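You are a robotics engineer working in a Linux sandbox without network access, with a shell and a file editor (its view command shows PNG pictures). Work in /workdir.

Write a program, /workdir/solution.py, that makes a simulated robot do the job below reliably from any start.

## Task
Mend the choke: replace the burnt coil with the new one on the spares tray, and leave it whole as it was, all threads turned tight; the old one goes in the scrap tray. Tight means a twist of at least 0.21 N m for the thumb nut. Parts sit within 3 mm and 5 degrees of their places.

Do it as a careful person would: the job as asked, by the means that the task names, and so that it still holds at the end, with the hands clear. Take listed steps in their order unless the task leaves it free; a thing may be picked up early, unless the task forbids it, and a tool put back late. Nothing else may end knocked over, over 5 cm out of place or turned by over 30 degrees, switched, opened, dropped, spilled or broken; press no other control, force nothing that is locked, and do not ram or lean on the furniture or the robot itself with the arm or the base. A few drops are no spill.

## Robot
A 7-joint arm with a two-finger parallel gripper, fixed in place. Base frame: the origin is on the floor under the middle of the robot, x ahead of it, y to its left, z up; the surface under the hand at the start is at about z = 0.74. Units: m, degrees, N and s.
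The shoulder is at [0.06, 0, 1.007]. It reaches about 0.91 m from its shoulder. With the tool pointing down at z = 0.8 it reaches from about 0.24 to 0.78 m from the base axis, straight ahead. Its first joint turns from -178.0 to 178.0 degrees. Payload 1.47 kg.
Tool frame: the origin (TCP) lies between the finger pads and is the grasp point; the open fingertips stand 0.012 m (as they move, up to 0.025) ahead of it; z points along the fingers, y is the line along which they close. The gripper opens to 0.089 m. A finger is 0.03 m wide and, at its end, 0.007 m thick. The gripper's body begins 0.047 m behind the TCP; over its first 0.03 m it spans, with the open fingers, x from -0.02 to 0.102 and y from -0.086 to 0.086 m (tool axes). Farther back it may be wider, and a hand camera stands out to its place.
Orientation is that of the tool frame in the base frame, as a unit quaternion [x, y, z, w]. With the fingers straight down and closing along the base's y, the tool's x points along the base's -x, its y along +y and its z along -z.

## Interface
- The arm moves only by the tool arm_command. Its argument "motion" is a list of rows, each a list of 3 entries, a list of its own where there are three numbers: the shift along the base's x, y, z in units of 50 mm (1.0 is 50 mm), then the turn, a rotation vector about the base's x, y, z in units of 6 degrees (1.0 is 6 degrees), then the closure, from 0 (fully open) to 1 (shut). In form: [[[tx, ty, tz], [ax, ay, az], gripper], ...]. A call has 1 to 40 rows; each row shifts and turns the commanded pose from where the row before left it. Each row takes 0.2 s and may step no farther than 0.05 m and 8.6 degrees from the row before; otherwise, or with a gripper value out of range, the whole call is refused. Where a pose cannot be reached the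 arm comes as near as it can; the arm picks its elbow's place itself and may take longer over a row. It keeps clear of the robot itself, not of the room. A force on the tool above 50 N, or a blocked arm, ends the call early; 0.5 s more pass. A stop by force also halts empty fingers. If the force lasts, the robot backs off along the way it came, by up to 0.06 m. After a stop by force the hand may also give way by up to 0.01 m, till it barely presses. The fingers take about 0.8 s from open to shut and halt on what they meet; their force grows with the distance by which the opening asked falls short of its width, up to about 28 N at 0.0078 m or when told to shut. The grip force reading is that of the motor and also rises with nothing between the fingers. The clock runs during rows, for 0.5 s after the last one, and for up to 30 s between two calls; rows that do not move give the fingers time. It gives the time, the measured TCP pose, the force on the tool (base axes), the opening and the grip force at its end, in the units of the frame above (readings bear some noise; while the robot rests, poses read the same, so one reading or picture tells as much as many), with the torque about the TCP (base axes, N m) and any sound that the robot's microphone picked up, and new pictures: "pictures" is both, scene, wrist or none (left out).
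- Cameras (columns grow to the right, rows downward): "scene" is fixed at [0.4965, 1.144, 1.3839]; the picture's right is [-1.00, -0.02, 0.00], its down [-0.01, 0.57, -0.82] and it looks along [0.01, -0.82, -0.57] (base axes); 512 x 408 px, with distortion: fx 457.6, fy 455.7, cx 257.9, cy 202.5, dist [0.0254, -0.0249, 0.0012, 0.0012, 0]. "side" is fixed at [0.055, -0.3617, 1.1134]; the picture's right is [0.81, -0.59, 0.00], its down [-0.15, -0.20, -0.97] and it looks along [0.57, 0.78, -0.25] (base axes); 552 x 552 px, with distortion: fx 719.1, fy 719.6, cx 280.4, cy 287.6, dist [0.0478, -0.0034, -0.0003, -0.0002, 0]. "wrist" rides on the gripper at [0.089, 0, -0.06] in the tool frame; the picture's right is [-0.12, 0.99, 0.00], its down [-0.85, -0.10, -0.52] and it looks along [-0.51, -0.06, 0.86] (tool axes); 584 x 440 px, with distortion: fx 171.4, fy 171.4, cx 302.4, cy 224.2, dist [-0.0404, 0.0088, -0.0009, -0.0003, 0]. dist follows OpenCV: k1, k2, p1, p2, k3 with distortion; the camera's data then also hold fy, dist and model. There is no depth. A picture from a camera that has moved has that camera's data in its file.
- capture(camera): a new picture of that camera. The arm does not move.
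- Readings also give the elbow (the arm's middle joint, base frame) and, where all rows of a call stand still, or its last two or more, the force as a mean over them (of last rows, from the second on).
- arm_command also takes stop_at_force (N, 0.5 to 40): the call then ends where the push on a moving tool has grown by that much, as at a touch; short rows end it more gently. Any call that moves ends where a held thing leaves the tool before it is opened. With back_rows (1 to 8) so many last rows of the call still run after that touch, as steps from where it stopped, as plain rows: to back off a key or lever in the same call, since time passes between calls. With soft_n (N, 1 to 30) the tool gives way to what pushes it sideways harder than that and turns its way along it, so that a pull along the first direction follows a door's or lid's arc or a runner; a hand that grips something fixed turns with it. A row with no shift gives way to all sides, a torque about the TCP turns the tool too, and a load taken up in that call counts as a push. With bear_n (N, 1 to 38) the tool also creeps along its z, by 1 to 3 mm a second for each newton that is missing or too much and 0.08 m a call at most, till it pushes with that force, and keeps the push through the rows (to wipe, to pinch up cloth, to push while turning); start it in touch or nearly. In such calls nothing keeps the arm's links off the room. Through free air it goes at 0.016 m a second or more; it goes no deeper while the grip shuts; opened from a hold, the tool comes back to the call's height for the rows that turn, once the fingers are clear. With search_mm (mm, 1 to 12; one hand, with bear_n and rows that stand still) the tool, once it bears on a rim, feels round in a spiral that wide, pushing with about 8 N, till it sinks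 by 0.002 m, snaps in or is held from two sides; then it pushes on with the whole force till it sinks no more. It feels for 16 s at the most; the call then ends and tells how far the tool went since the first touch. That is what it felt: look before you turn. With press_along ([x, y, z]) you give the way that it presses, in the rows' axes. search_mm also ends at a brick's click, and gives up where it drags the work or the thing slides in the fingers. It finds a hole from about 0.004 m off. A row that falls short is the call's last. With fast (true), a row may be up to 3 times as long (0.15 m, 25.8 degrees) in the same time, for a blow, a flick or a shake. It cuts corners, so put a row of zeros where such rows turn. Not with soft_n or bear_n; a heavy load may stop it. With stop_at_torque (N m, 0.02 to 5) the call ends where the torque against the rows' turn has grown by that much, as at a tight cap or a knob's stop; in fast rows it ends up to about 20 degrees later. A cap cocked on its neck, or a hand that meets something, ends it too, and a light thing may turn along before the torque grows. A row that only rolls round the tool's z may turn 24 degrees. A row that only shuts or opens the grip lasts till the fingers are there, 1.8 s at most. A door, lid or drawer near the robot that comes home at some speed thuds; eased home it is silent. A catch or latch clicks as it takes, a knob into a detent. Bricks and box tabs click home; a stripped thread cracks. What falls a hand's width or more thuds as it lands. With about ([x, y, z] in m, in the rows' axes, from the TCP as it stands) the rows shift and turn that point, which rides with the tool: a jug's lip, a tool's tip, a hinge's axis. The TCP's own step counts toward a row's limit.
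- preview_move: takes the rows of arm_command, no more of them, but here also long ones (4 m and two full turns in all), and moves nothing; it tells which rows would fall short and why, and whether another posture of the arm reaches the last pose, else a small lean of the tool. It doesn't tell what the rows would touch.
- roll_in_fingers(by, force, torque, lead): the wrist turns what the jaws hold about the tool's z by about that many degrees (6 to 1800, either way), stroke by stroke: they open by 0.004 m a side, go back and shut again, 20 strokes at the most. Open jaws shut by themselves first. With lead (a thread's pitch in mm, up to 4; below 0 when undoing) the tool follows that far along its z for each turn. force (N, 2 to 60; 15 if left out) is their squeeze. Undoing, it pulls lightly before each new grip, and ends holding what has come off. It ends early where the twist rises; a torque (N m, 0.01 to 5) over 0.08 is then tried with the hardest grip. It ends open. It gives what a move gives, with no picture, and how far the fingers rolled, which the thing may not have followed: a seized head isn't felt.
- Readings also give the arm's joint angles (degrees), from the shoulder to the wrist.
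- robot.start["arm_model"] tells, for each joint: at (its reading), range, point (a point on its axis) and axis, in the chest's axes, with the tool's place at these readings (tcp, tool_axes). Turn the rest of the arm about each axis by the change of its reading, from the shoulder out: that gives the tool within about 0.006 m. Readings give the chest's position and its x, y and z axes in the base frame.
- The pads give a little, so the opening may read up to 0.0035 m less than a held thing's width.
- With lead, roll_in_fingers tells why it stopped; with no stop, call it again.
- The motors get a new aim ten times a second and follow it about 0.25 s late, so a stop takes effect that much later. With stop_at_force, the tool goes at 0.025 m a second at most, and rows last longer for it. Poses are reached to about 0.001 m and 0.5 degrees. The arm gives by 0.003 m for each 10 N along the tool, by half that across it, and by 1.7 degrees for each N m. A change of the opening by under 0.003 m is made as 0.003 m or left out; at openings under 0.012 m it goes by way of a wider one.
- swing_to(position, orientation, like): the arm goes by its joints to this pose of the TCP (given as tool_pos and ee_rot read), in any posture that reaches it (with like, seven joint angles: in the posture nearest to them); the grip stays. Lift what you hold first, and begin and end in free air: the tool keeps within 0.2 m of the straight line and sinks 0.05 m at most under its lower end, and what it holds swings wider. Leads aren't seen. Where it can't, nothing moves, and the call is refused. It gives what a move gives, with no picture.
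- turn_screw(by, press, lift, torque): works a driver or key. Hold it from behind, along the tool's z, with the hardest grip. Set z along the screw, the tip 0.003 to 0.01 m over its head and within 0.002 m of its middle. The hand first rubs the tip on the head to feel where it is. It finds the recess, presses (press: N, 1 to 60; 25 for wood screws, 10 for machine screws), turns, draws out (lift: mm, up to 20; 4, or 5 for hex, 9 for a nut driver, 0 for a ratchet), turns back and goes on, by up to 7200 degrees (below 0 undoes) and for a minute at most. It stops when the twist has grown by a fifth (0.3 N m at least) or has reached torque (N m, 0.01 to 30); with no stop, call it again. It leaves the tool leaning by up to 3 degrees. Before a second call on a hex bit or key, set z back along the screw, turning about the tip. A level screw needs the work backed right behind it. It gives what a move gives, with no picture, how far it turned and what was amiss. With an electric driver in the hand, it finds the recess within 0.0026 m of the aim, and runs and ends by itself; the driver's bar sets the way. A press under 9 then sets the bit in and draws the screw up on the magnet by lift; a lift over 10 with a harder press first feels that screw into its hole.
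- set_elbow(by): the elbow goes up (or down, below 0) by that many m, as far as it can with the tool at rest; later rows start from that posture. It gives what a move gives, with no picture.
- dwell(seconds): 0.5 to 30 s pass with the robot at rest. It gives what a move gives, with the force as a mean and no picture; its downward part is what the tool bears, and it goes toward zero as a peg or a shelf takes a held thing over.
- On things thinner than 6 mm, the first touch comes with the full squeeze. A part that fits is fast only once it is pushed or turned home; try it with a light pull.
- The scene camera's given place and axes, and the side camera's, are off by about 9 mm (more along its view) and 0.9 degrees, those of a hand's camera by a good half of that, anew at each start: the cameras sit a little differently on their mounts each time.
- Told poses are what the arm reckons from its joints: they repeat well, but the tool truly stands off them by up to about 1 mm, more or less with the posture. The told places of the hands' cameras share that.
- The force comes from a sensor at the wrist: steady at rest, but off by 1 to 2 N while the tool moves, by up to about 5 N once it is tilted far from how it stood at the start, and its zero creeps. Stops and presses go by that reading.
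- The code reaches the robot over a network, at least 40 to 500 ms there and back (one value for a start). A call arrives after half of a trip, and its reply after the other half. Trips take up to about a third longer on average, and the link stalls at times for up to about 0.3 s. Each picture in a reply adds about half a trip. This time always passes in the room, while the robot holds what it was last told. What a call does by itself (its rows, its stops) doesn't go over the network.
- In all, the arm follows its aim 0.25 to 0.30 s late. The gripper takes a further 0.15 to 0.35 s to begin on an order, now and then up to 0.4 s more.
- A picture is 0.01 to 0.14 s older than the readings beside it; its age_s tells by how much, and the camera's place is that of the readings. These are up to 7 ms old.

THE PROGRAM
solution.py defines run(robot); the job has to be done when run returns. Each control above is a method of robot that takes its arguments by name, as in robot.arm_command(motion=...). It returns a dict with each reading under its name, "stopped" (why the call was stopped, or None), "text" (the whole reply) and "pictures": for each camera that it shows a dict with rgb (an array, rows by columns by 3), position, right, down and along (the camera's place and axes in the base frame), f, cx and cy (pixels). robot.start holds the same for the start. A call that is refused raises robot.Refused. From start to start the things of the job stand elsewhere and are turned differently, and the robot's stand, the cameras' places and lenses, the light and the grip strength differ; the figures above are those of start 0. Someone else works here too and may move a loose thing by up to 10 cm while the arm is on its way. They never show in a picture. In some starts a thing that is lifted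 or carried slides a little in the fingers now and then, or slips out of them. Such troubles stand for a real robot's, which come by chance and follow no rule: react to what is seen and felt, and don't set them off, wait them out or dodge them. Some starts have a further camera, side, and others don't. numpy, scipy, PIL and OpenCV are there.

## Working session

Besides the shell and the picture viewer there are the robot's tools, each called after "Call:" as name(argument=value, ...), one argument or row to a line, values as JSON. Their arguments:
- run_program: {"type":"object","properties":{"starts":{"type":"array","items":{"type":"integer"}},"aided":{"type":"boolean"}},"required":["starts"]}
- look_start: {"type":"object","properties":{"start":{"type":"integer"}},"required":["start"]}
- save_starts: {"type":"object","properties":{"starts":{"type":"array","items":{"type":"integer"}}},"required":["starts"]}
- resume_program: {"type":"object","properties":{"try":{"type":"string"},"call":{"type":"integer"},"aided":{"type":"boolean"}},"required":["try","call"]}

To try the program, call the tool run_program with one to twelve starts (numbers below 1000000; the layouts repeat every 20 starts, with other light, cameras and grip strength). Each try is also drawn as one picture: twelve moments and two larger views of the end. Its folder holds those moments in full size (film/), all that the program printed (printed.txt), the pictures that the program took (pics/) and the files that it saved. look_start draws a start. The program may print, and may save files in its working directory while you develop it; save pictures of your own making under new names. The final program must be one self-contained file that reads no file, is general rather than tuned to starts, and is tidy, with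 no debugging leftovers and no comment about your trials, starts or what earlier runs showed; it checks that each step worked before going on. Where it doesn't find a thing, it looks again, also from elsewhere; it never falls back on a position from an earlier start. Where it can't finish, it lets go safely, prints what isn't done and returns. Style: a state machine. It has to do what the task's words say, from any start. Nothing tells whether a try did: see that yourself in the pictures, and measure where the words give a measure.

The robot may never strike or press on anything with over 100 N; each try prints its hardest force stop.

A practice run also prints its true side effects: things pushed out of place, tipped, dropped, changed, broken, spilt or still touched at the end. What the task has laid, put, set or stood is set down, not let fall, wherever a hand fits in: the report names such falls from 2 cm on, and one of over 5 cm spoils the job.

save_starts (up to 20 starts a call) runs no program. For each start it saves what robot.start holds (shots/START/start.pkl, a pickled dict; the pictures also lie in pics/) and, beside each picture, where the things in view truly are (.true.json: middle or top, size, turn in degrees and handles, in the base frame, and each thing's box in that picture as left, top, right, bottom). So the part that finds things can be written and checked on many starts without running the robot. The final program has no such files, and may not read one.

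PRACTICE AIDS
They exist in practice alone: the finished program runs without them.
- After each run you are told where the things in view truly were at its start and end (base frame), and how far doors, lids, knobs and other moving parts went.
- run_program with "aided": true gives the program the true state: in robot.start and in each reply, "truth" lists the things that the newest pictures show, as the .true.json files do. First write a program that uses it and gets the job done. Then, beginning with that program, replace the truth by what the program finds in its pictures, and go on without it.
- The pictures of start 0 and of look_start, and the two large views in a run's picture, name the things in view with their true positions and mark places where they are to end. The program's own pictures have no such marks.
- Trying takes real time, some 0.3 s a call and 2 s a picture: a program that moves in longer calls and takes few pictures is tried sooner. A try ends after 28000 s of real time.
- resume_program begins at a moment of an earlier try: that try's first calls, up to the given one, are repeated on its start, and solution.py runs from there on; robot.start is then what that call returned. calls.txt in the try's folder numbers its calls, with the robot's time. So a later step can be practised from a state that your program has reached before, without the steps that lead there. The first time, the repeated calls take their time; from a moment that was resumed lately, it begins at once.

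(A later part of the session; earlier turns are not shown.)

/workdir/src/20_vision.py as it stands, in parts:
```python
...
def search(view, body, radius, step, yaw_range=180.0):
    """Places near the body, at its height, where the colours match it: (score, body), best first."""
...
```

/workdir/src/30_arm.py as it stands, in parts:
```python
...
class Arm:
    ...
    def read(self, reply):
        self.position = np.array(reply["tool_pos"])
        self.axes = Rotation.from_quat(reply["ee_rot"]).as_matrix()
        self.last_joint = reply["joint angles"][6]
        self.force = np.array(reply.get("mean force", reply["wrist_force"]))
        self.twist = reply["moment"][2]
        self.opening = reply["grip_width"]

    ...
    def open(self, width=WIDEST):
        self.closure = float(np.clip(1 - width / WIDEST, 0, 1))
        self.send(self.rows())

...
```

Call:
run_program(
  starts=[1,2,3,4,5,6,8,9,10,11,12,13],
  aided=true,
)

```text
start 1: the program ran to its end; ended at 912 s after 396 calls; force stops 0; side effects: none; picture: runs/014_start1/film.png
truly, at the start (base frame, m): choke core middle [0.453, 0.541, 0.793], turned -156.0 degrees; coil middle [0.417, 0.762, 0.763], turned 136.0 degrees; coil middle [0.419, 0.526, 0.791], turned -156.0 degrees; yoke bar middle [0.454, 0.541, 0.83], turned -156.0 degrees; thumb nut middle [0.488, 0.557, 0.848], turned -156.0 degrees; thumb nut middle [0.419, 0.526, 0.848], turned -156.0 degrees; burnt coil middle [0.488, 0.557, 0.791], turned -156.0 degrees; scrap tray top [0.359, 0.345, 0.737], turned -165.0 degrees; scrap tray middle [0.359, 0.345, 0.747], turned -165.0 degrees; leaflet middle [0.675, 0.299, 0.87], turned -98.0 degrees
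truly, at the end (base frame, m): choke core middle [0.453, 0.541, 0.793], turned -156.0 degrees; coil middle [0.488, 0.557, 0.79], turned 114.0 degrees; coil middle [0.419, 0.526, 0.79], turned -156.0 degrees; yoke bar middle [0.454, 0.541, 0.83], turned -157.0 degrees; thumb nut middle [0.488, 0.557, 0.848], turned 106.0 degrees; thumb nut middle [0.419, 0.526, 0.848], turned 102.0 degrees; burnt coil middle [0.361, 0.342, 0.763], turned -166.0 degrees; scrap tray top [0.359, 0.345, 0.737], turned -165.0 degrees; leaflet middle [0.675, 0.299, 0.87], turned -98.0 degrees; scrap tray middle [0.359, 0.345, 0.747], turned -165.0 degrees; spares tray middle [0.414, 0.778, 0.738], turned -90.0 degrees
The choke is mended.

start 2: the program ran to its end; ended at 520 s after 252 calls; force stops 0; side effects: none; picture: runs/014_start2/film.png
truly, at the start (base frame, m): choke core middle [0.466, 0.372, 0.801], turned -139.0 degrees; coil middle [0.58, 0.636, 0.774], turned 76.0 degrees; coil middle [0.44, 0.35, 0.799], turned -139.0 degrees; yoke bar middle [0.466, 0.372, 0.834], turned -139.0 degrees; thumb nut middle [0.491, 0.395, 0.85], turned -139.0 degrees; thumb nut middle [0.44, 0.35, 0.85], turned -139.0 degrees; burnt coil middle [0.491, 0.395, 0.799], turned -139.0 degrees; scrap tray top [0.569, -0.006, 0.751], turned -86.0 degrees
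truly, at the end (base frame, m): choke core middle [0.466, 0.372, 0.801], turned -139.0 degrees; coil middle [0.588, 0.295, 0.771], turned 69.0 degrees; coil middle [0.44, 0.35, 0.798], turned -139.0 degrees; yoke bar middle [0.446, 0.512, 0.755], turned -127.0 degrees; thumb nut middle [0.486, 0.192, 0.754], turned -128.0 degrees; thumb nut middle [0.556, 0.244, 0.754], turned -133.0 degrees; burnt coil middle [0.571, -0.004, 0.774], turned -176.0 degrees; scrap tray top [0.569, -0.006, 0.751], turned -86.0 degrees; leaflet middle [0.786, 0.259, 0.883], turned -91.0 degrees; spares tray middle [0.591, 0.655, 0.752], turned -85.0 degrees
FIT_NEW_COIL: a part slipped out of the fingers
FIT_NEW_COIL: the new coil is no longer where it was seen
FIT_NEW_COIL: the new coil is no longer where it was seen
Not done: FIT_NEW_COIL, FIT_YOKE, FIT_NUTS, INSPECT

start 3: the program ran to its end; ended at 825 s after 399 calls; force stops 0; side effects: none; picture: runs/014_start3/film.png
truly, at the start (base frame, m): choke core middle [0.657, -0.032, 0.796], turned -111.0 degrees; coil middle [0.67, 0.0, 0.794], turned -111.0 degrees; coil middle [0.872, 0.109, 0.769], turned -133.0 degrees; yoke bar middle [0.657, -0.032, 0.83], turned -111.0 degrees; thumb nut middle [0.67, 0.0, 0.846], turned -111.0 degrees; thumb nut middle [0.645, -0.063, 0.846], turned -111.0 degrees; burnt coil middle [0.645, -0.064, 0.794], turned -111.0 degrees; scrap tray top [0.35, -0.37, 0.746], turned -131.0 degrees; scrap tray middle [0.35, -0.37, 0.757], turned -131.0 degrees; leaflet middle [0.706, -0.282, 0.875], turned -133.0 degrees
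truly, at the end (base frame, m): choke core middle [0.657, -0.032, 0.796], turned -111.0 degrees; coil middle [0.67, 0.0, 0.794], turned -111.0 degrees; coil middle [0.645, -0.063, 0.794], turned -111.0 degrees; yoke bar middle [0.658, -0.031, 0.83], turned -111.0 degrees; thumb nut middle [0.67, 0.0, 0.846], turned 84.0 degrees; thumb nut middle [0.645, -0.063, 0.846], turned 82.0 degrees; burnt coil middle [0.351, -0.369, 0.769], turned 140.0 degrees; scrap tray top [0.35, -0.37, 0.746], turned -131.0 degrees; leaflet middle [0.706, -0.282, 0.875], turned -133.0 degrees; spares tray middle [0.876, 0.087, 0.747], turned -155.0 degrees
The choke is mended.

start 4: the program ran to its end; ended at 995 s after 474 calls; force stops 0; side effects: none; picture: runs/014_start4/film.png
truly, at the start (base frame, m): choke core middle [0.435, 0.394, 0.8], turned -95.0 degrees; coil middle [0.439, 0.43, 0.798], turned -95.0 degrees; coil middle [0.46, 0.634, 0.772], turned -61.0 degrees; yoke bar middle [0.435, 0.394, 0.836], turned -95.0 degrees; thumb nut middle [0.439, 0.429, 0.852], turned -95.0 degrees; thumb nut middle [0.432, 0.359, 0.852], turned -95.0 degrees; burnt coil middle [0.432, 0.358, 0.798], turned -95.0 degrees; scrap tray top [0.413, 0.074, 0.747], turned -101.0 degrees; scrap tray middle [0.413, 0.074, 0.757], turned -101.0 degrees; leaflet middle [0.729, 0.314, 0.886], turned -84.0 degrees
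truly, at the end (base frame, m): choke core middle [0.436, 0.394, 0.8], turned -95.0 degrees; coil middle [0.438, 0.429, 0.798], turned -95.0 degrees; coil middle [0.432, 0.359, 0.798], turned -5.0 degrees; yoke bar middle [0.435, 0.395, 0.835], turned -95.0 degrees; thumb nut middle [0.439, 0.429, 0.852], turned -114.0 degrees; thumb nut middle [0.432, 0.359, 0.852], turned -168.0 degrees; burnt coil middle [0.414, 0.073, 0.771], turned 169.0 degrees; scrap tray top [0.413, 0.074, 0.747], turned -101.0 degrees; spares tray middle [0.473, 0.628, 0.749], turned -81.0 degrees; leaflet middle [0.729, 0.314, 0.886], turned -84.0 degrees; scrap tray middle [0.413, 0.074, 0.757], turned -101.0 degrees
MEASURE_CHOKE: nothing is felt where it was seen
FIT_NEW_COIL: the new coil is no longer where it was seen
The choke is mended.

start 5: the program ran to its end; ended at 1016 s after 522 calls; force stops 0; side effects: none; picture: runs/014_start5/film.png
truly, at the start (base frame, m): choke core middle [0.497, 0.228, 0.791], turned -105.0 degrees; coil middle [0.507, 0.262, 0.789], turned -105.0 degrees; coil middle [0.526, 0.626, 0.763], turned 44.0 degrees; yoke bar middle [0.497, 0.228, 0.827], turned -105.0 degrees; thumb nut middle [0.507, 0.262, 0.843], turned -105.0 degrees; thumb nut middle [0.488, 0.193, 0.843], turned -105.0 degrees; burnt coil middle [0.488, 0.193, 0.789], turned -105.0 degrees; scrap tray top [0.574, 0.04, 0.739], turned -87.0 degrees; scrap tray middle [0.574, 0.04, 0.749], turned -87.0 degrees
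truly, at the end (base frame, m): choke core middle [0.497, 0.227, 0.791], turned -103.0 degrees; coil middle [0.505, 0.261, 0.789], turned -103.0 degrees; coil middle [0.489, 0.193, 0.789], turned 167.0 degrees; yoke bar middle [0.497, 0.228, 0.827], turned -103.0 degrees; thumb nut middle [0.505, 0.261, 0.843], turned -84.0 degrees; thumb nut middle [0.61, 0.336, 0.748], turned 176.0 degrees; burnt coil middle [0.575, 0.04, 0.763], turned -177.0 degrees; scrap tray top [0.574, 0.04, 0.739], turned -87.0 degrees; scrap tray middle [0.574, 0.04, 0.749], turned -87.0 degrees; leaflet middle [0.856, 0.26, 0.875], turned -99.0 degrees
SCRAP_BURNT_COIL: a part slipped out of the fingers
FIT_NEW_COIL: the new coil is no longer where it was seen
FIT_YOKE: a part slipped out of the fingers
FIT_NUTS: the thumb nut did not go on to its seat
FIT_NUTS: a part slipped out of the fingers
FIT_NUTS: there is no room for the hand at the thumb nut
Not done: FIT_NUTS, INSPECT

start 6: the program ran to its end; ended at 814 s after 399 calls; force stops 0; side effects: none; picture: runs/014_start6/film.png
truly, at the start (base frame, m): choke core middle [0.723, 0.028, 0.798], turned 171.0 degrees; coil middle [0.758, 0.023, 0.796], turned 171.0 degrees; coil middle [0.866, 0.178, 0.769], turned -130.0 degrees; yoke bar middle [0.723, 0.028, 0.833], turned 171.0 degrees; thumb nut middle [0.758, 0.023, 0.85], turned 171.0 degrees; thumb nut middle [0.688, 0.034, 0.85], turned 171.0 degrees; burnt coil middle [0.688, 0.034, 0.796], turned 171.0 degrees; scrap tray top [0.448, -0.239, 0.745], turned -149.0 degrees
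truly, at the end (base frame, m): choke core middle [0.724, 0.028, 0.798], turned 171.0 degrees; coil middle [0.759, 0.022, 0.795], turned 171.0 degrees; coil middle [0.689, 0.034, 0.795], turned 171.0 degrees; yoke bar middle [0.725, 0.027, 0.833], turned 171.0 degrees; thumb nut middle [0.703, -0.112, 0.749], turned -154.0 degrees; thumb nut middle [0.582, -0.092, 0.749], turned -167.0 degrees; burnt coil middle [0.451, -0.24, 0.77], turned 121.0 degrees; scrap tray top [0.448, -0.239, 0.745], turned -149.0 degrees; leaflet middle [0.812, -0.303, 0.881], turned -124.0 degrees; scrap tray middle [0.448, -0.239, 0.756], turned -149.0 degrees; spares tray middle [0.859, 0.171, 0.746], turned -90.0 degrees
FIT_NUTS: the thumb nut did not go on to its seat
FIT_NUTS: the thumb nut did not go on to its seat
FIT_NUTS: the thumb nut did not go on to its seat
Not done: FIT_NUTS, INSPECT

start 8: the program ran to its end; ended at 896 s after 411 calls; force stops 0; side effects: none; picture: runs/014_start8/film.png
truly, at the start (base frame, m): choke core middle [0.521, 0.445, 0.796], turned -145.0 degrees; coil middle [0.552, 0.466, 0.794], turned -145.0 degrees; coil middle [0.488, 0.613, 0.766], turned -77.0 degrees; yoke bar middle [0.521, 0.445, 0.834], turned -145.0 degrees; thumb nut middle [0.552, 0.466, 0.852], turned -145.0 degrees; thumb nut middle [0.49, 0.423, 0.852], turned -145.0 degrees; burnt coil middle [0.49, 0.423, 0.794], turned -145.0 degrees; scrap tray top [0.561, -0.035, 0.74], turned -84.0 degrees; spares tray middle [0.476, 0.604, 0.741], turned -100.0 degrees
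truly, at the end (base frame, m): choke core middle [0.521, 0.445, 0.796], turned -145.0 degrees; coil middle [0.552, 0.466, 0.794], turned -145.0 degrees; coil middle [0.49, 0.423, 0.794], turned -55.0 degrees; yoke bar middle [0.522, 0.445, 0.834], turned -145.0 degrees; thumb nut middle [0.552, 0.466, 0.852], turned -120.0 degrees; thumb nut middle [0.49, 0.423, 0.852], turned -161.0 degrees; burnt coil middle [0.561, -0.034, 0.766], turned -174.0 degrees; scrap tray top [0.561, -0.035, 0.74], turned -84.0 degrees; leaflet middle [0.775, 0.437, 0.859], turned -90.0 degrees; spares tray middle [0.476, 0.604, 0.741], turned -99.0 degrees
The choke is mended.

start 9: the program ran to its end; ended at 900 s after 385 calls; force stops 0; side effects: none; picture: runs/014_start9/film.png
truly, at the start (base frame, m): choke core middle [0.297, 0.47, 0.798], turned -54.0 degrees; coil middle [0.275, 0.5, 0.796], turned -54.0 degrees; coil middle [-0.01, 0.653, 0.768], turned 118.0 degrees; yoke bar middle [0.297, 0.47, 0.834], turned -54.0 degrees; thumb nut middle [0.275, 0.5, 0.852], turned -54.0 degrees; thumb nut middle [0.318, 0.441, 0.852], turned -54.0 degrees; burnt coil middle [0.318, 0.44, 0.796], turned -54.0 degrees; scrap tray top [0.49, 0.248, 0.744], turned -36.0 degrees; scrap tray middle [0.49, 0.248, 0.754], turned -36.0 degrees; leaflet middle [0.502, 0.663, 0.863], turned -39.0 degrees
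truly, at the end (base frame, m): choke core middle [0.297, 0.47, 0.798], turned -54.0 degrees; coil middle [0.275, 0.5, 0.795], turned -54.0 degrees; coil middle [0.318, 0.44, 0.795], turned 126.0 degrees; yoke bar middle [0.297, 0.471, 0.834], turned -54.0 degrees; thumb nut middle [0.275, 0.5, 0.852], turned -144.0 degrees; thumb nut middle [0.318, 0.441, 0.852], turned -143.0 degrees; burnt coil middle [0.49, 0.249, 0.769], turned -128.0 degrees; scrap tray top [0.49, 0.248, 0.744], turned -36.0 degrees; leaflet middle [0.502, 0.663, 0.863], turned -39.0 degrees; scrap tray middle [0.49, 0.248, 0.754], turned -36.0 degrees
The choke is mended.

start 10: the program ran to its end; ended at 945 s after 486 calls; force stops 0; side effects: none; picture: runs/014_start10/film.png
truly, at the start (base frame, m): choke core middle [0.518, 0.36, 0.797], turned -63.0 degrees; coil middle [0.501, 0.392, 0.795], turned -63.0 degrees; coil middle [0.576, 0.583, 0.768], turned -164.0 degrees; yoke bar middle [0.518, 0.36, 0.833], turned -63.0 degrees; thumb nut middle [0.501, 0.391, 0.849], turned -63.0 degrees; thumb nut middle [0.534, 0.328, 0.849], turned -63.0 degrees; burnt coil middle [0.534, 0.328, 0.795], turned -63.0 degrees; scrap tray top [0.491, 0.017, 0.744], turned -80.0 degrees
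truly, at the end (base frame, m): choke core middle [0.516, 0.358, 0.797], turned -64.0 degrees; coil middle [0.501, 0.39, 0.795], turned -64.0 degrees; coil middle [0.532, 0.326, 0.795], turned -64.0 degrees; yoke bar middle [0.517, 0.359, 0.833], turned -64.0 degrees; thumb nut middle [0.501, 0.39, 0.849], turned 151.0 degrees; thumb nut middle [0.532, 0.326, 0.849], turned 139.0 degrees; burnt coil middle [0.494, 0.018, 0.768], turned -170.0 degrees; scrap tray top [0.491, 0.017, 0.744], turned -80.0 degrees; leaflet middle [0.773, 0.319, 0.863], turned -86.0 degrees; spares tray middle [0.589, 0.573, 0.745], turned -87.0 degrees; scrap tray middle [0.491, 0.017, 0.754], turned -80.0 degrees
REMOVE_NUTS: a part slipped out of the fingers
FIT_NEW_COIL: the new coil did not go on to its seat
FIT_NUTS: the fingers did not shut squarely on the thumb nut
The choke is mended.

start 11: the program ran to its end; ended at 653 s after 304 calls; force stops 0; side effects: none; picture: runs/014_start11/film.png
truly, at the start (base frame, m): choke core middle [0.574, 0.325, 0.79], turned -91.0 degrees; coil middle [0.574, 0.358, 0.788], turned -91.0 degrees; coil middle [0.486, 0.514, 0.764], turned -151.0 degrees; yoke bar middle [0.574, 0.325, 0.822], turned -91.0 degrees; thumb nut middle [0.574, 0.358, 0.837], turned -91.0 degrees; thumb nut middle [0.573, 0.293, 0.837], turned -91.0 degrees; burnt coil middle [0.573, 0.293, 0.788], turned -91.0 degrees; scrap tray top [0.412, 0.169, 0.742], turned -10.0 degrees; spares tray middle [0.486, 0.514, 0.743], turned -89.0 degrees; scrap tray middle [0.412, 0.169, 0.753], turned -10.0 degrees
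truly, at the end (base frame, m): choke core middle [0.574, 0.325, 0.79], turned -91.0 degrees; coil middle [0.574, 0.358, 0.788], turned -91.0 degrees; coil middle [0.573, 0.293, 0.788], turned -91.0 degrees; yoke bar middle [0.653, 0.185, 0.746], turned -123.0 degrees; thumb nut middle [0.435, 0.346, 0.745], turned -77.0 degrees; thumb nut middle [0.572, 0.166, 0.745], turned -82.0 degrees; burnt coil middle [0.407, 0.171, 0.764], turned 169.0 degrees; scrap tray top [0.412, 0.169, 0.742], turned -10.0 degrees; leaflet middle [0.803, 0.263, 0.867], turned -84.0 degrees; scrap tray middle [0.412, 0.169, 0.753], turned -10.0 degrees
FIT_YOKE: a part slipped out of the fingers
FIT_YOKE: the yoke sits askew in the fingers
FIT_YOKE: the yoke sits askew in the fingers
Not done: FIT_YOKE, FIT_NUTS, INSPECT

start 12: the program ran to its end; ended at 835 s after 343 calls; force stops 0; side effects: ck yoke is still touched; picture: runs/014_start12/film.png
truly, at the start (base frame, m): choke core middle [0.319, 0.534, 0.8], turned -8.0 degrees; coil middle [0.285, 0.539, 0.798], turned -8.0 degrees; coil middle [0.118, 0.658, 0.773], turned 17.0 degrees; yoke bar middle [0.319, 0.534, 0.834], turned -8.0 degrees; thumb nut middle [0.285, 0.539, 0.85], turned -8.0 degrees; thumb nut middle [0.353, 0.529, 0.85], turned -8.0 degrees; burnt coil middle [0.353, 0.529, 0.798], turned -8.0 degrees; scrap tray top [0.393, 0.382, 0.749], turned 88.0 degrees; scrap tray middle [0.393, 0.382, 0.758], turned 88.0 degrees; leaflet middle [0.563, 0.667, 0.878], turned -39.0 degrees
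truly, at the end (base frame, m): choke core middle [0.319, 0.532, 0.8], turned -9.0 degrees; coil middle [0.285, 0.538, 0.798], turned -9.0 degrees; coil middle [0.353, 0.527, 0.798], turned -9.0 degrees; yoke bar middle [0.479, 0.493, 0.78], turned 49.0 degrees; thumb nut middle [0.237, 0.413, 0.753], turned 38.0 degrees; thumb nut middle [0.161, 0.513, 0.753], turned 91.0 degrees; burnt coil middle [0.394, 0.38, 0.772], turned 88.0 degrees; scrap tray top [0.393, 0.382, 0.749], turned 88.0 degrees; scrap tray middle [0.393, 0.382, 0.758], turned 88.0 degrees; leaflet middle [0.563, 0.667, 0.878], turned -39.0 degrees; spares tray middle [0.101, 0.657, 0.751], turned -59.0 degrees
REMOVE_NUTS: a part slipped out of the fingers
REMOVE_YOKE: the yoke did not come to stand on the bench
FIT_NEW_COIL: the new coil did not go on to its seat
FIT_YOKE: the yoke did not go on to its seat
ost recent call last):
  File "solution.py", line 1403, in run
    robot.job = Job(robot); robot.job.run()
                            ~~~~~~~~~~~~~^^
  File "solution.py", line 1201, in run
    self.free_hand()
    ~~~~~~~~~~~~~~^^
  File "solution.py", line 1215, in free_hand
    hand.park()
    ~~~~~~~~~^^
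  File "solution.py", line 1097, in park
    self.set_down(self.bench.parking_for(part, 5 * round(self.arm.pose.tilt / 5)))
    ~~~~~~~~~~~~~^^^^^^^^^^^^^^^^^^^^^^^^^^^^^^^^^^^^^^^^^^^^^^^^^^^^^^^^^^^^^^^^^
  File "solution.py", line 1092, in set_down
    raise Trouble(f"the {part.name} did not come to stand on the bench")
<run_path>.Trouble: the yoke did not come to stand on the bench

start 13: the program ran to its end; ended at 144 s after 64 calls; force stops 0; side effects: none; picture: runs/014_start13/film.png
truly, at the start (base frame, m): choke core middle [0.536, 0.383, 0.801], turned -75.0 degrees; coil middle [0.527, 0.416, 0.799], turned -75.0 degrees; coil middle [0.442, 0.748, 0.774], turned 128.0 degrees; yoke bar middle [0.536, 0.383, 0.835], turned -75.0 degrees; thumb nut middle [0.527, 0.416, 0.851], turned -75.0 degrees; thumb nut middle [0.545, 0.351, 0.851], turned -75.0 degrees; burnt coil middle [0.545, 0.35, 0.799], turned -75.0 degrees; scrap tray top [0.623, 0.12, 0.752], turned -85.0 degrees
truly, at the end (base frame, m): choke core middle [0.536, 0.383, 0.801], turned -75.0 degrees; coil middle [0.527, 0.416, 0.799], turned -75.0 degrees; coil middle [0.442, 0.748, 0.774], turned 128.0 degrees; yoke bar middle [0.536, 0.383, 0.835], turned -75.0 degrees; thumb nut middle [0.527, 0.416, 0.851], turned -75.0 degrees; thumb nut middle [0.545, 0.351, 0.851], turned -75.0 degrees; burnt coil middle [0.545, 0.35, 0.799], turned -75.0 degrees; scrap tray top [0.623, 0.12, 0.752], turned -85.0 degrees; leaflet middle [0.832, 0.317, 0.889], turned -97.0 degrees; scrap tray middle [0.623, 0.12, 0.762], turned -85.0 degrees
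MEASURE_CHOKE: the hand met something in its way
MEASURE_CHOKE: the hand met something in its way
MEASURE_CHOKE: the hand met something in its way
Not done: MEASURE_CHOKE, MAP_BENCH, REMOVE_NUTS, REMOVE_YOKE, SCRAP_BURNT_COIL, FIT_NEW_COIL, FIT_YOKE, FIT_NUTS, INSPECT
```

```bash
cd /workdir; cat > dev/tr.sh <<'E'
#!/bin/sh
# tr.sh RUN START FROM TO : compact trace by call numbers
awk -v a=$3 -v b=$4 '/^#/{n=substr($1,2)+0} n>=a&&n<=b' /workdir/runs/$(printf %03d $1)_start$2/trace.txt | sed -E 's#([a-z_]+/)+([a-z_]+/[a-z_]+)#\2#; s/_force=/f/; s/in row/r/; s/the tool went since the first touch/went/; s/0\././g' | cut -c1-${5:-165}
E
chmod +x dev/tr.sh
python3 - <<'E'
import re,glob
for f in sorted(glob.glob('/workdir/runs/01[34]_start*/trace.txt')):
    t0=None; L=open(f).read().split('\n')
    for i,l in enumerate(L):
        m=re.match(r'#(\d+) t([\d.]+) (\S+) (\d+)',l)
        if not m: continue
        if 'shut_on' in m[3]: t0=float(m[2])
        if 'left the' in l: print(f.split('/')[-2],m[1],'%.0fs after grip'%(float(m[2])-t0),m[3][-48:],m[4],re.search(r'p\[\S+',l)[0],re.search(r'row \d+',l)[0],'thud' in l+L[i+1])
E
grep -h "inhand" runs/014_start*/trace.txt | cut -c12-90 | paste - - 
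```

```text
013_start0 192 6s after grip fit_new_coil/fit_part/park/set_down/move 27 p[0.4456,0.3708,0.8965] row 8 True
013_start7 189 15s after grip remove_yoke/park/set_down/move 27 p[0.5136,-0.4081,0.7929] row 23 False
013_start7 334 44s after grip free_hand/park/set_down/go_over/travel 14 p[0.5154,-0.3277,0.9021] row 14 True
014_start10 131 10s after grip remove_nuts/park/set_down/go_over/travel 27 p[0.5649,0.2658,0.9074] row 14 True
014_start11 247 2s after grip fit_yoke/fit_part/thread_on/go_over/travel 10 p[0.654,0.1845,0.8926] row 4 False
014_start12 79 7s after grip remove_nuts/unscrew/draw_off/ease 11 p[0.2859,0.5378,0.8921] row 11 False
014_start2 224 9s after grip fit_new_coil/fit_part/park/set_down/move 27 p[0.6052,0.352,0.8209] row 25 False
014_start5 193 2s after grip scrap_burnt_coil/take_off/draw_off/ease 31 p[0.4885,0.1939,0.8405] row 8 False
014_start5 290 2s after grip fit_yoke/fit_part/thread_on/go_over/travel 13 p[0.617,0.3482,0.8987] row 4 False
014_start5 476 2s after grip fit_nuts/fit_part/thread_on/go_over/travel 13 p[0.6209,0.2202,0.9044] row 6 True
[ 0.3  0.  54.2] -> [ 1.3 -0.4 53. ] [-0.1 -0.  -0.1] edge 0.93	[-0.3  0.  27.4] -> [-0.9  0.5 28.7] [ 0.  -0.6 -0.1] edge 0.99
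[ 0.1  0.  29.2] -> [-0.5 -0.3 29.6] [-0.   0.2 -0. ] edge 1.00	[ 0.4  0.  29.4] -> [-0.   0.5 29.3] [-0.5  0.2 -0. ] edge 0.97
[ 0.  -0.  53.4] -> [ 0.9 -0.4 51.7] [ 0.2 -0.3  0.3] edge 0.90	[ 0.   0.  53.6] -> [ 1.7  0.2 51.5] [ 0.1 -0.1  0.3] edge 0.95
[ 0.5  0.  27.7] -> [-1.8  0.1 30.5] [ 0.3 -0.8  0.6] edge 0.85	[ 0.9  0.  29.1] -> [-0.9  0.1 30. ] [-0.4 -0.2 -0. ] edge 0.97
[ 0.3 -0.  28.8] -> [-0.9 -0.  29.5] [-0.2 -0.7 -0. ] edge 0.95	[ 0.5  0.  50.8] -> [-3.8  0.1 52. ] [ 0.2 -1.7 -0. ] edge 0.83
[ 0.3  0.  27.3] -> [ 0.2  0.2 36.7] [-0.1 10.6 -0.3] edge 0.86	[-0.  -0.  28.4] -> [ 0.6  0.2 36.1] [ 0.1  8.8 -0.8] edge 0.85
[-0.2 -0.  52.2] -> [ 1.9  0.2 54.1] [-0.2 -0.2  0. ] edge 0.98	[-0.1  0.  51.8] -> [ 1.3  0.3 50.6] [-0.3 -0.1 -0. ] edge 0.95
[ 0.2  0.  28.1] -> [-2.8  0.1 29. ] [-0.1 -1.  -0.1] edge 0.90	[ 0.6 -0.  51.3] -> [-1.4  0.1 51.8] [-0.1 -1.7 -0.1] edge 0.84
[ 0.2  0.  27.1] -> [-1.9  0.1 28.2] [-0.1 -0.8 -0.6] edge 0.89	[ 0.7 -0.  28.6] -> [ 0.3 -0.  28.6] [-0.1 -0.4 -0. ] edge 0.98
[ 0.  -0.  28.6] -> [-0.6 -0.2 28.8] [-0.5 -0.4 -0. ] edge 1.00	[-0.1  0.  52.6] -> [ 0.5 -0.3 51.7] [ 0.1 -0.1 -0.1] edge 0.93
[ 0.5 -0.  27.9] -> [-0.9  0.2 28.7] [ 0.1 -0.6 -0.1] edge 0.99	[-0.3 -0.  28.7] -> [-1.4 -0.  29.7] [ 0.1 -0.2  0. ] edge 0.98
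[-0.5 -0.  28.3] -> [-2.8  0.5 29. ] [ 0.1 -0.2  0. ] edge 1.00	[-0.   0.  53.2] -> [ 1.3  0.5 51.9] [-0.1  0.2 -0.1] edge 0.97
[ 1.1  0.  28.3] -> [-1.2 -0.4 30.1] [-0.1 -0.5  0.4] edge 0.89	[ 0.1  0.  29.1] -> [-1.3 -0.1 29.9] [ 0.  -0.5  0. ] edge 1.00
[-0.2  0.  29.1] -> [-1.4 -0.1 29.9] [ 0.1 -0.1  0. ] edge 1.00	[ 0.5 -0.  52.7] -> [ 1.7  0.  50.9] [-0.3  0.2 -0. ] edge 0.99
[ 0.1  0.  28.5] -> [-1.2  0.1 28.5] [ 0.  -0.8 -0.3] edge 0.99	[ 0.4  0.  29.2] -> [-1.2 -0.5 28.5] [ 0.  -0.5  0. ] edge 0.97
[-0.3  0.  29.4] -> [-1.6 -1.2 29.8] [-0.2 -0.5  0. ] edge 0.98	[-0.4  0.  28.8] -> [-1.4 -0.8 28.7] [-0.1 -0.2  0. ] edge 0.96
[ 0.3 -0.  54.5] -> [ 1.6 -0.2 53.5] [0.  0.1 0.1] edge 0.97	[ 0.   0.  28.5] -> [-1.7  0.7 28.9] [ 0.1 -0.5 -0.5] edge 0.89
[-0.2 -0.  28.6] -> [-0.9 -0.8 29. ] [-0.1  0.4  0. ] edge 0.98	[ 0.2  0.  28.5] -> [-0.5  0.4 28.8] [-0.1 -0.1 -0. ] edge 1.00
[ 0.1  0.  54. ] -> [ 0.3  0.  54.2] [0.1 0.3 0.1] edge 1.00	[ 1.   0.  28.2] -> [-0.7  0.  29.3] [-0.2 -0.8 -0.1] edge 0.85
[ 0.2  0.  28.9] -> [-0.8  0.1 29.6] [-0.  -0.4 -0. ] edge 0.98	[ 0.4  0.  28.3] -> [ 0.1  0.4 29.1] [ 0.1 -0.  -0. ] edge 0.98
```

```bash
cd /workdir && dev/tr.sh 14 13 7 28 130| grep -v -e PICT -e travel; echo; dev/tr.sh 14 4 7 28 130| grep -v -e PICT -e travel
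```

```text
#7 t26.8 measure_choke/open 1  p[.2698,.4315,1.077] h63.8 t29.8,.1 j-4 F[-.0,.2,.2] M-.01 w.0889 g0 
    locate CHOKE r.02 [.5342 .3823 .74  ] yaw -74.9 sc .942 moved [-3.1 -6.4 -. ] col .82 edge .94 .2s
    locate CHOKE r.02 [.5335 .3828 .74  ] yaw -74.9 sc .948 moved [-.7  .5  . ] col .81 edge .87 .2s
    locate CHOKE r.02 [.5364 .3829 .74  ] yaw -74.6 sc .942 moved [2.2 .5 . ] col .82 edge .90 .2s
    locate CHOKE r.02 [.5341 .382  .74  ] yaw -74.9 sc .937 moved [-.1 -.3  . ] col .79 edge .90 .2s
    locate CHOKE r.02 [.5347 .3826 .74  ] yaw -74.7 sc .934 moved [ .5  .3 -. ] col .86 edge .85 .2s
    locate CHOKE r.02 [.5355 .3853 .74  ] yaw -74.8 sc .939 moved [1.3 3.  . ] col .86 edge .94 .2s
    locate CHOKE r.02 [.5372 .3836 .74  ] yaw -74.6 sc .937 moved [3.  1.3 . ] col .76 edge .90 .2s
    calibrate [.5358 .3832 .7359] yaw -75.0 sc .957 mount [ 1.74 -2.41 -.93 -.39 -.19  .19]
#22 t52.7 feel_top/open 1  p[.5374,.4171,.9141] h-95.8 t.0,.2 j121 F[-.0,-.1,-.0] M-.01 w.0179 g0 
#24 t62.9 approach/move 8 f6 p[.5364,.3831,.8684] h105.0 t.1,.1 j-70 F[-.2,-.1,.2] M.01 w.0183 g0 r 8: FORCE
#26 t65.6 measure_choke/open 1  p[.5357,.3827,.9011] h104.9 t-.2,-.3 j-69 F[.0,-.2,-.4] M-.01 w.0889 g0 
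    locate CHOKE r.02 [.5359 .3832 .7359] yaw -75.2 sc .958 moved [ .1 -.   . ] col .81 edge .94 .2s

#7 t2.7 measure_choke/open 1  p[.2159,.4529,1.077] h71.0 t3.3,.2 j2 F[.1,-.1,.1] M.0 w.0889 g0 
    locate CHOKE r.02 [.4321 .3906 .74  ] yaw -95.6 sc 1.043 moved [ 3.8 -4.4  . ] col .78 edge .89 .2s
    locate CHOKE r.02 [.4337 .3904 .74  ] yaw -95.8 sc 1.043 moved [ 1.7 -.2  . ] col .81 edge .93 .2s
    locate CHOKE r.02 [.4381 .3883 .74  ] yaw -95.6 sc 1.049 moved [ 6.1 -2.3  . ] col .82 edge .92 .2s
    locate CHOKE r.02 [.4316 .3925 .74  ] yaw -95.6 sc 1.050 moved [-.4  2.   . ] col .76 edge .96 .2s
    locate CHOKE r.02 [.4296 .3904 .74  ] yaw -95.7 sc 1.051 moved [-2.5 -.2  . ] col .86 edge .90 .2s
    locate CHOKE r.02 [.4317 .397  .74  ] yaw -95.6 sc 1.051 moved [-.3  6.5  . ] col .86 edge .95 .2s
    locate CHOKE r.02 [.4402 .398  .74  ] yaw -95.8 sc 1.052 moved [ 8.2  7.4 -. ] col .72 edge .92 .2s
    calibrate [.4354 .3944 .7521] yaw -95.0 sc 1.013 mount [ 3.81  1.25 -3.65  .02  .31 -.5 ]
#22 t47.3 feel_top/open 1  p[.4296,.4258,.9147] h-88.4 t-.2,-.0 j116 F[.1,-.2,.1] M.0 w.018 g0 
#24 t56.3 approach/move 7 f6 p[.4361,.3944,.8864] h84.9 t-.2,.0 j-49 F[.1,.0,.3] M.01 w.018 g0 
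#25 t61.6 feel_top/move 23 f3 p[.4356,.3947,.87] h85.1 t-.2,.0 j-49 F[.0,-.1,.2] M.01 w.018 g0 
#27 t64.6 measure_choke/open 1  p[.4354,.3941,.9177] h85.1 t.2,-.2 j-47 F[.2,-.1,.2] M.0 w.0884 g0 
```

```bash
cd /workdir && cat > dev/ins.py <<'E'
import re,glob,sys,numpy as np
np.set_printoptions(precision=1,suppress=True)
def P(l): return np.array(eval(re.search(r' p(\[\S+\])',l)[1]))*1000
for f in sorted(glob.glob(f'/workdir/runs/{int(sys.argv[1]):03d}_start*/trace.txt')):
    L=open(f).read().split('\n'); 
    for i,l in enumerate(L):
        if 'thread_on/tare' in l:
            ih=[x for x in L[max(0,i-25):i] if 'inhand' in x][-1]; a,b=[np.array(x.split(),float) for x in re.findall(r'\[([^\]]+)\]',ih)[:2]]
            j=i
            while 'thread_on' in L[j+1]: j+=1
            h=np.radians(float(re.search(r' h(\S+)',l)[1])); d=P(L[j])-P(l)
            s=[k for k in range(i,j+1) if 'rch_mm' in L[k]]
            print(f.split('/')[-2][4:],l.split()[0],l.split()[2].split('/')[0][4:],'hold',a[:2],b[:2],'moved x %.1f y %.1f z %.1f'%(d[0]*np.cos(h)+d[1]*np.sin(h),d[0]*np.sin(h)-d[1]*np.cos(h),d[2]),j-i,'calls',*['SEARCH at %.1f'%(P(L[k-1])-P(l))[2] for k in s],'FAIL' if 'free_hand' in L[j+1] or 'recover' in L[j+1] else '')
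E
python3 dev/ins.py 14
```

```text
start1 #222 new_coil hold [0.3 0. ] [ 1.3 -0.4] moved x 1.1 y -0.6 z -59.7 8 calls 
start1 #251 yoke hold [-0.3  0. ] [-0.9  0.5] moved x -0.9 y 0.1 z -37.5 8 calls SEARCH at -20.4 
start1 #280 nuts hold [0.1 0. ] [-0.5 -0.3] moved x -0.8 y -1.0 z -10.0 5 calls 
start1 #343 nuts hold [0.4 0. ] [-0.   0.5] moved x -0.3 y -0.3 z -10.1 5 calls 
start10 #216 new_coil hold [ 0. -0.] [ 0.9 -0.4] moved x -0.6 y -2.9 z -51.4 8 calls SEARCH at -51.0 FAIL
start10 #252 new_coil hold [0. 0.] [1.7 0.2] moved x 1.2 y 0.1 z -56.4 5 calls 
start10 #276 yoke hold [0.5 0. ] [-1.8  0.1] moved x -1.5 y 1.4 z -36.3 8 calls SEARCH at -5.9 
start10 #303 nuts hold [0.9 0. ] [-0.9  0.1] moved x -1.5 y 0.8 z -12.4 5 calls 
start10 #435 nuts hold [ 0.3 -0. ] [-0.9 -0. ] moved x -0.5 y 0.2 z -12.3 8 calls 
start11 #223 new_coil hold [0.5 0. ] [-3.8  0.1] moved x -3.5 y 0.9 z -54.7 8 calls SEARCH at -6.9 
start12 #262 new_coil hold [-0.2 -0. ] [1.9 0.2] moved x 2.5 y 2.0 z -51.2 11 calls SEARCH at -51.1 FAIL
start12 #302 new_coil hold [-0.1  0. ] [1.3 0.3] moved x 2.0 y 0.5 z -54.0 8 calls 
start12 #328 yoke hold [0.2 0. ] [-2.8  0.1] moved x -1.3 y -1.0 z -19.5 8 calls SEARCH at -5.7 FAIL
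start3 #218 new_coil hold [ 0.6 -0. ] [-1.4  0.1] moved x -1.8 y -0.2 z -56.0 8 calls 
start3 #247 yoke hold [0.2 0. ] [-1.9  0.1] moved x -1.3 y 0.4 z -34.2 8 calls 
start3 #276 nuts hold [ 0.7 -0. ] [ 0.3 -0. ] moved x -0.4 y -0.1 z -11.3 5 calls 
start3 #341 nuts hold [ 0. -0.] [-0.6 -0.2] moved x -0.4 y -0.9 z -11.3 5 calls 
start4 #278 new_coil hold [-0.1  0. ] [ 0.5 -0.3] moved x -0.6 y -0.2 z -56.8 5 calls 
start4 #302 yoke hold [ 0.5 -0. ] [-0.9  0.2] moved x -0.8 y 0.5 z -36.7 11 calls 
start4 #330 nuts hold [-0.3 -0. ] [-1.4 -0. ] moved x -0.3 y 0.7 z -9.2 5 calls 
start4 #408 nuts hold [-0.5 -0. ] [-2.8  0.5] moved x -0.8 y 0.9 z -10.5 5 calls 
start5 #271 new_coil hold [-0.  0.] [1.3 0.5] moved x 0.4 y 0.2 z -55.7 5 calls 
start5 #313 yoke hold [1.1 0. ] [-1.2 -0.4] moved x -1.4 y -0.9 z -35.4 8 calls SEARCH at -5.2 
start5 #341 nuts hold [0.1 0. ] [-1.3 -0.1] moved x -0.2 y -0.0 z -9.4 5 calls 
start5 #418 nuts hold [-0.2  0. ] [-1.4 -0.1] moved x -0.6 y 0.2 z -8.5 8 calls SEARCH at -8.0 FAIL
start6 #248 new_coil hold [ 0.5 -0. ] [1.7 0. ] moved x 0.7 y 0.2 z -56.2 5 calls 
start6 #273 yoke hold [0.1 0. ] [-1.2  0.1] moved x -0.1 y -0.3 z -35.7 5 calls 
start6 #295 nuts hold [0.4 0. ] [-1.2 -0.5] moved x -0.4 y -0.3 z -7.6 8 calls SEARCH at -7.6 FAIL
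start6 #335 nuts hold [-0.3  0. ] [-1.6 -1.2] moved x -0.4 y -1.4 z -8.4 8 calls SEARCH at -8.4 FAIL
start6 #374 nuts hold [-0.4  0. ] [-1.4 -0.8] moved x -0.1 y -1.3 z -7.9 11 calls SEARCH at -7.8 FAIL
start8 #232 new_coil hold [ 0.3 -0. ] [ 1.6 -0.2] moved x 0.1 y -0.7 z -60.2 5 calls 
start8 #258 yoke hold [0. 0.] [-1.7  0.7] moved x 0.4 y -0.4 z -38.0 5 calls 
start8 #284 nuts hold [-0.2 -0. ] [-0.9 -0.8] moved x 0.2 y -0.6 z -10.5 8 calls 
start8 #355 nuts hold [0.2 0. ] [-0.5  0.4] moved x 0.1 y -0.0 z -10.5 8 calls 
start9 #210 new_coil hold [0.1 0. ] [0.3 0. ] moved x 0.3 y 0.4 z -58.6 5 calls 
start9 #233 yoke hold [1. 0.] [-0.7  0. ] moved x -0.3 y -0.3 z -37.4 5 calls 
start9 #258 nuts hold [0.2 0. ] [-0.8  0.1] moved x -0.3 y 0.0 z -9.1 5 calls 
start9 #325 nuts hold [0.4 0. ] [0.1 0.4] moved x -0.1 y 0.0 z -9.7 5 calls 
```

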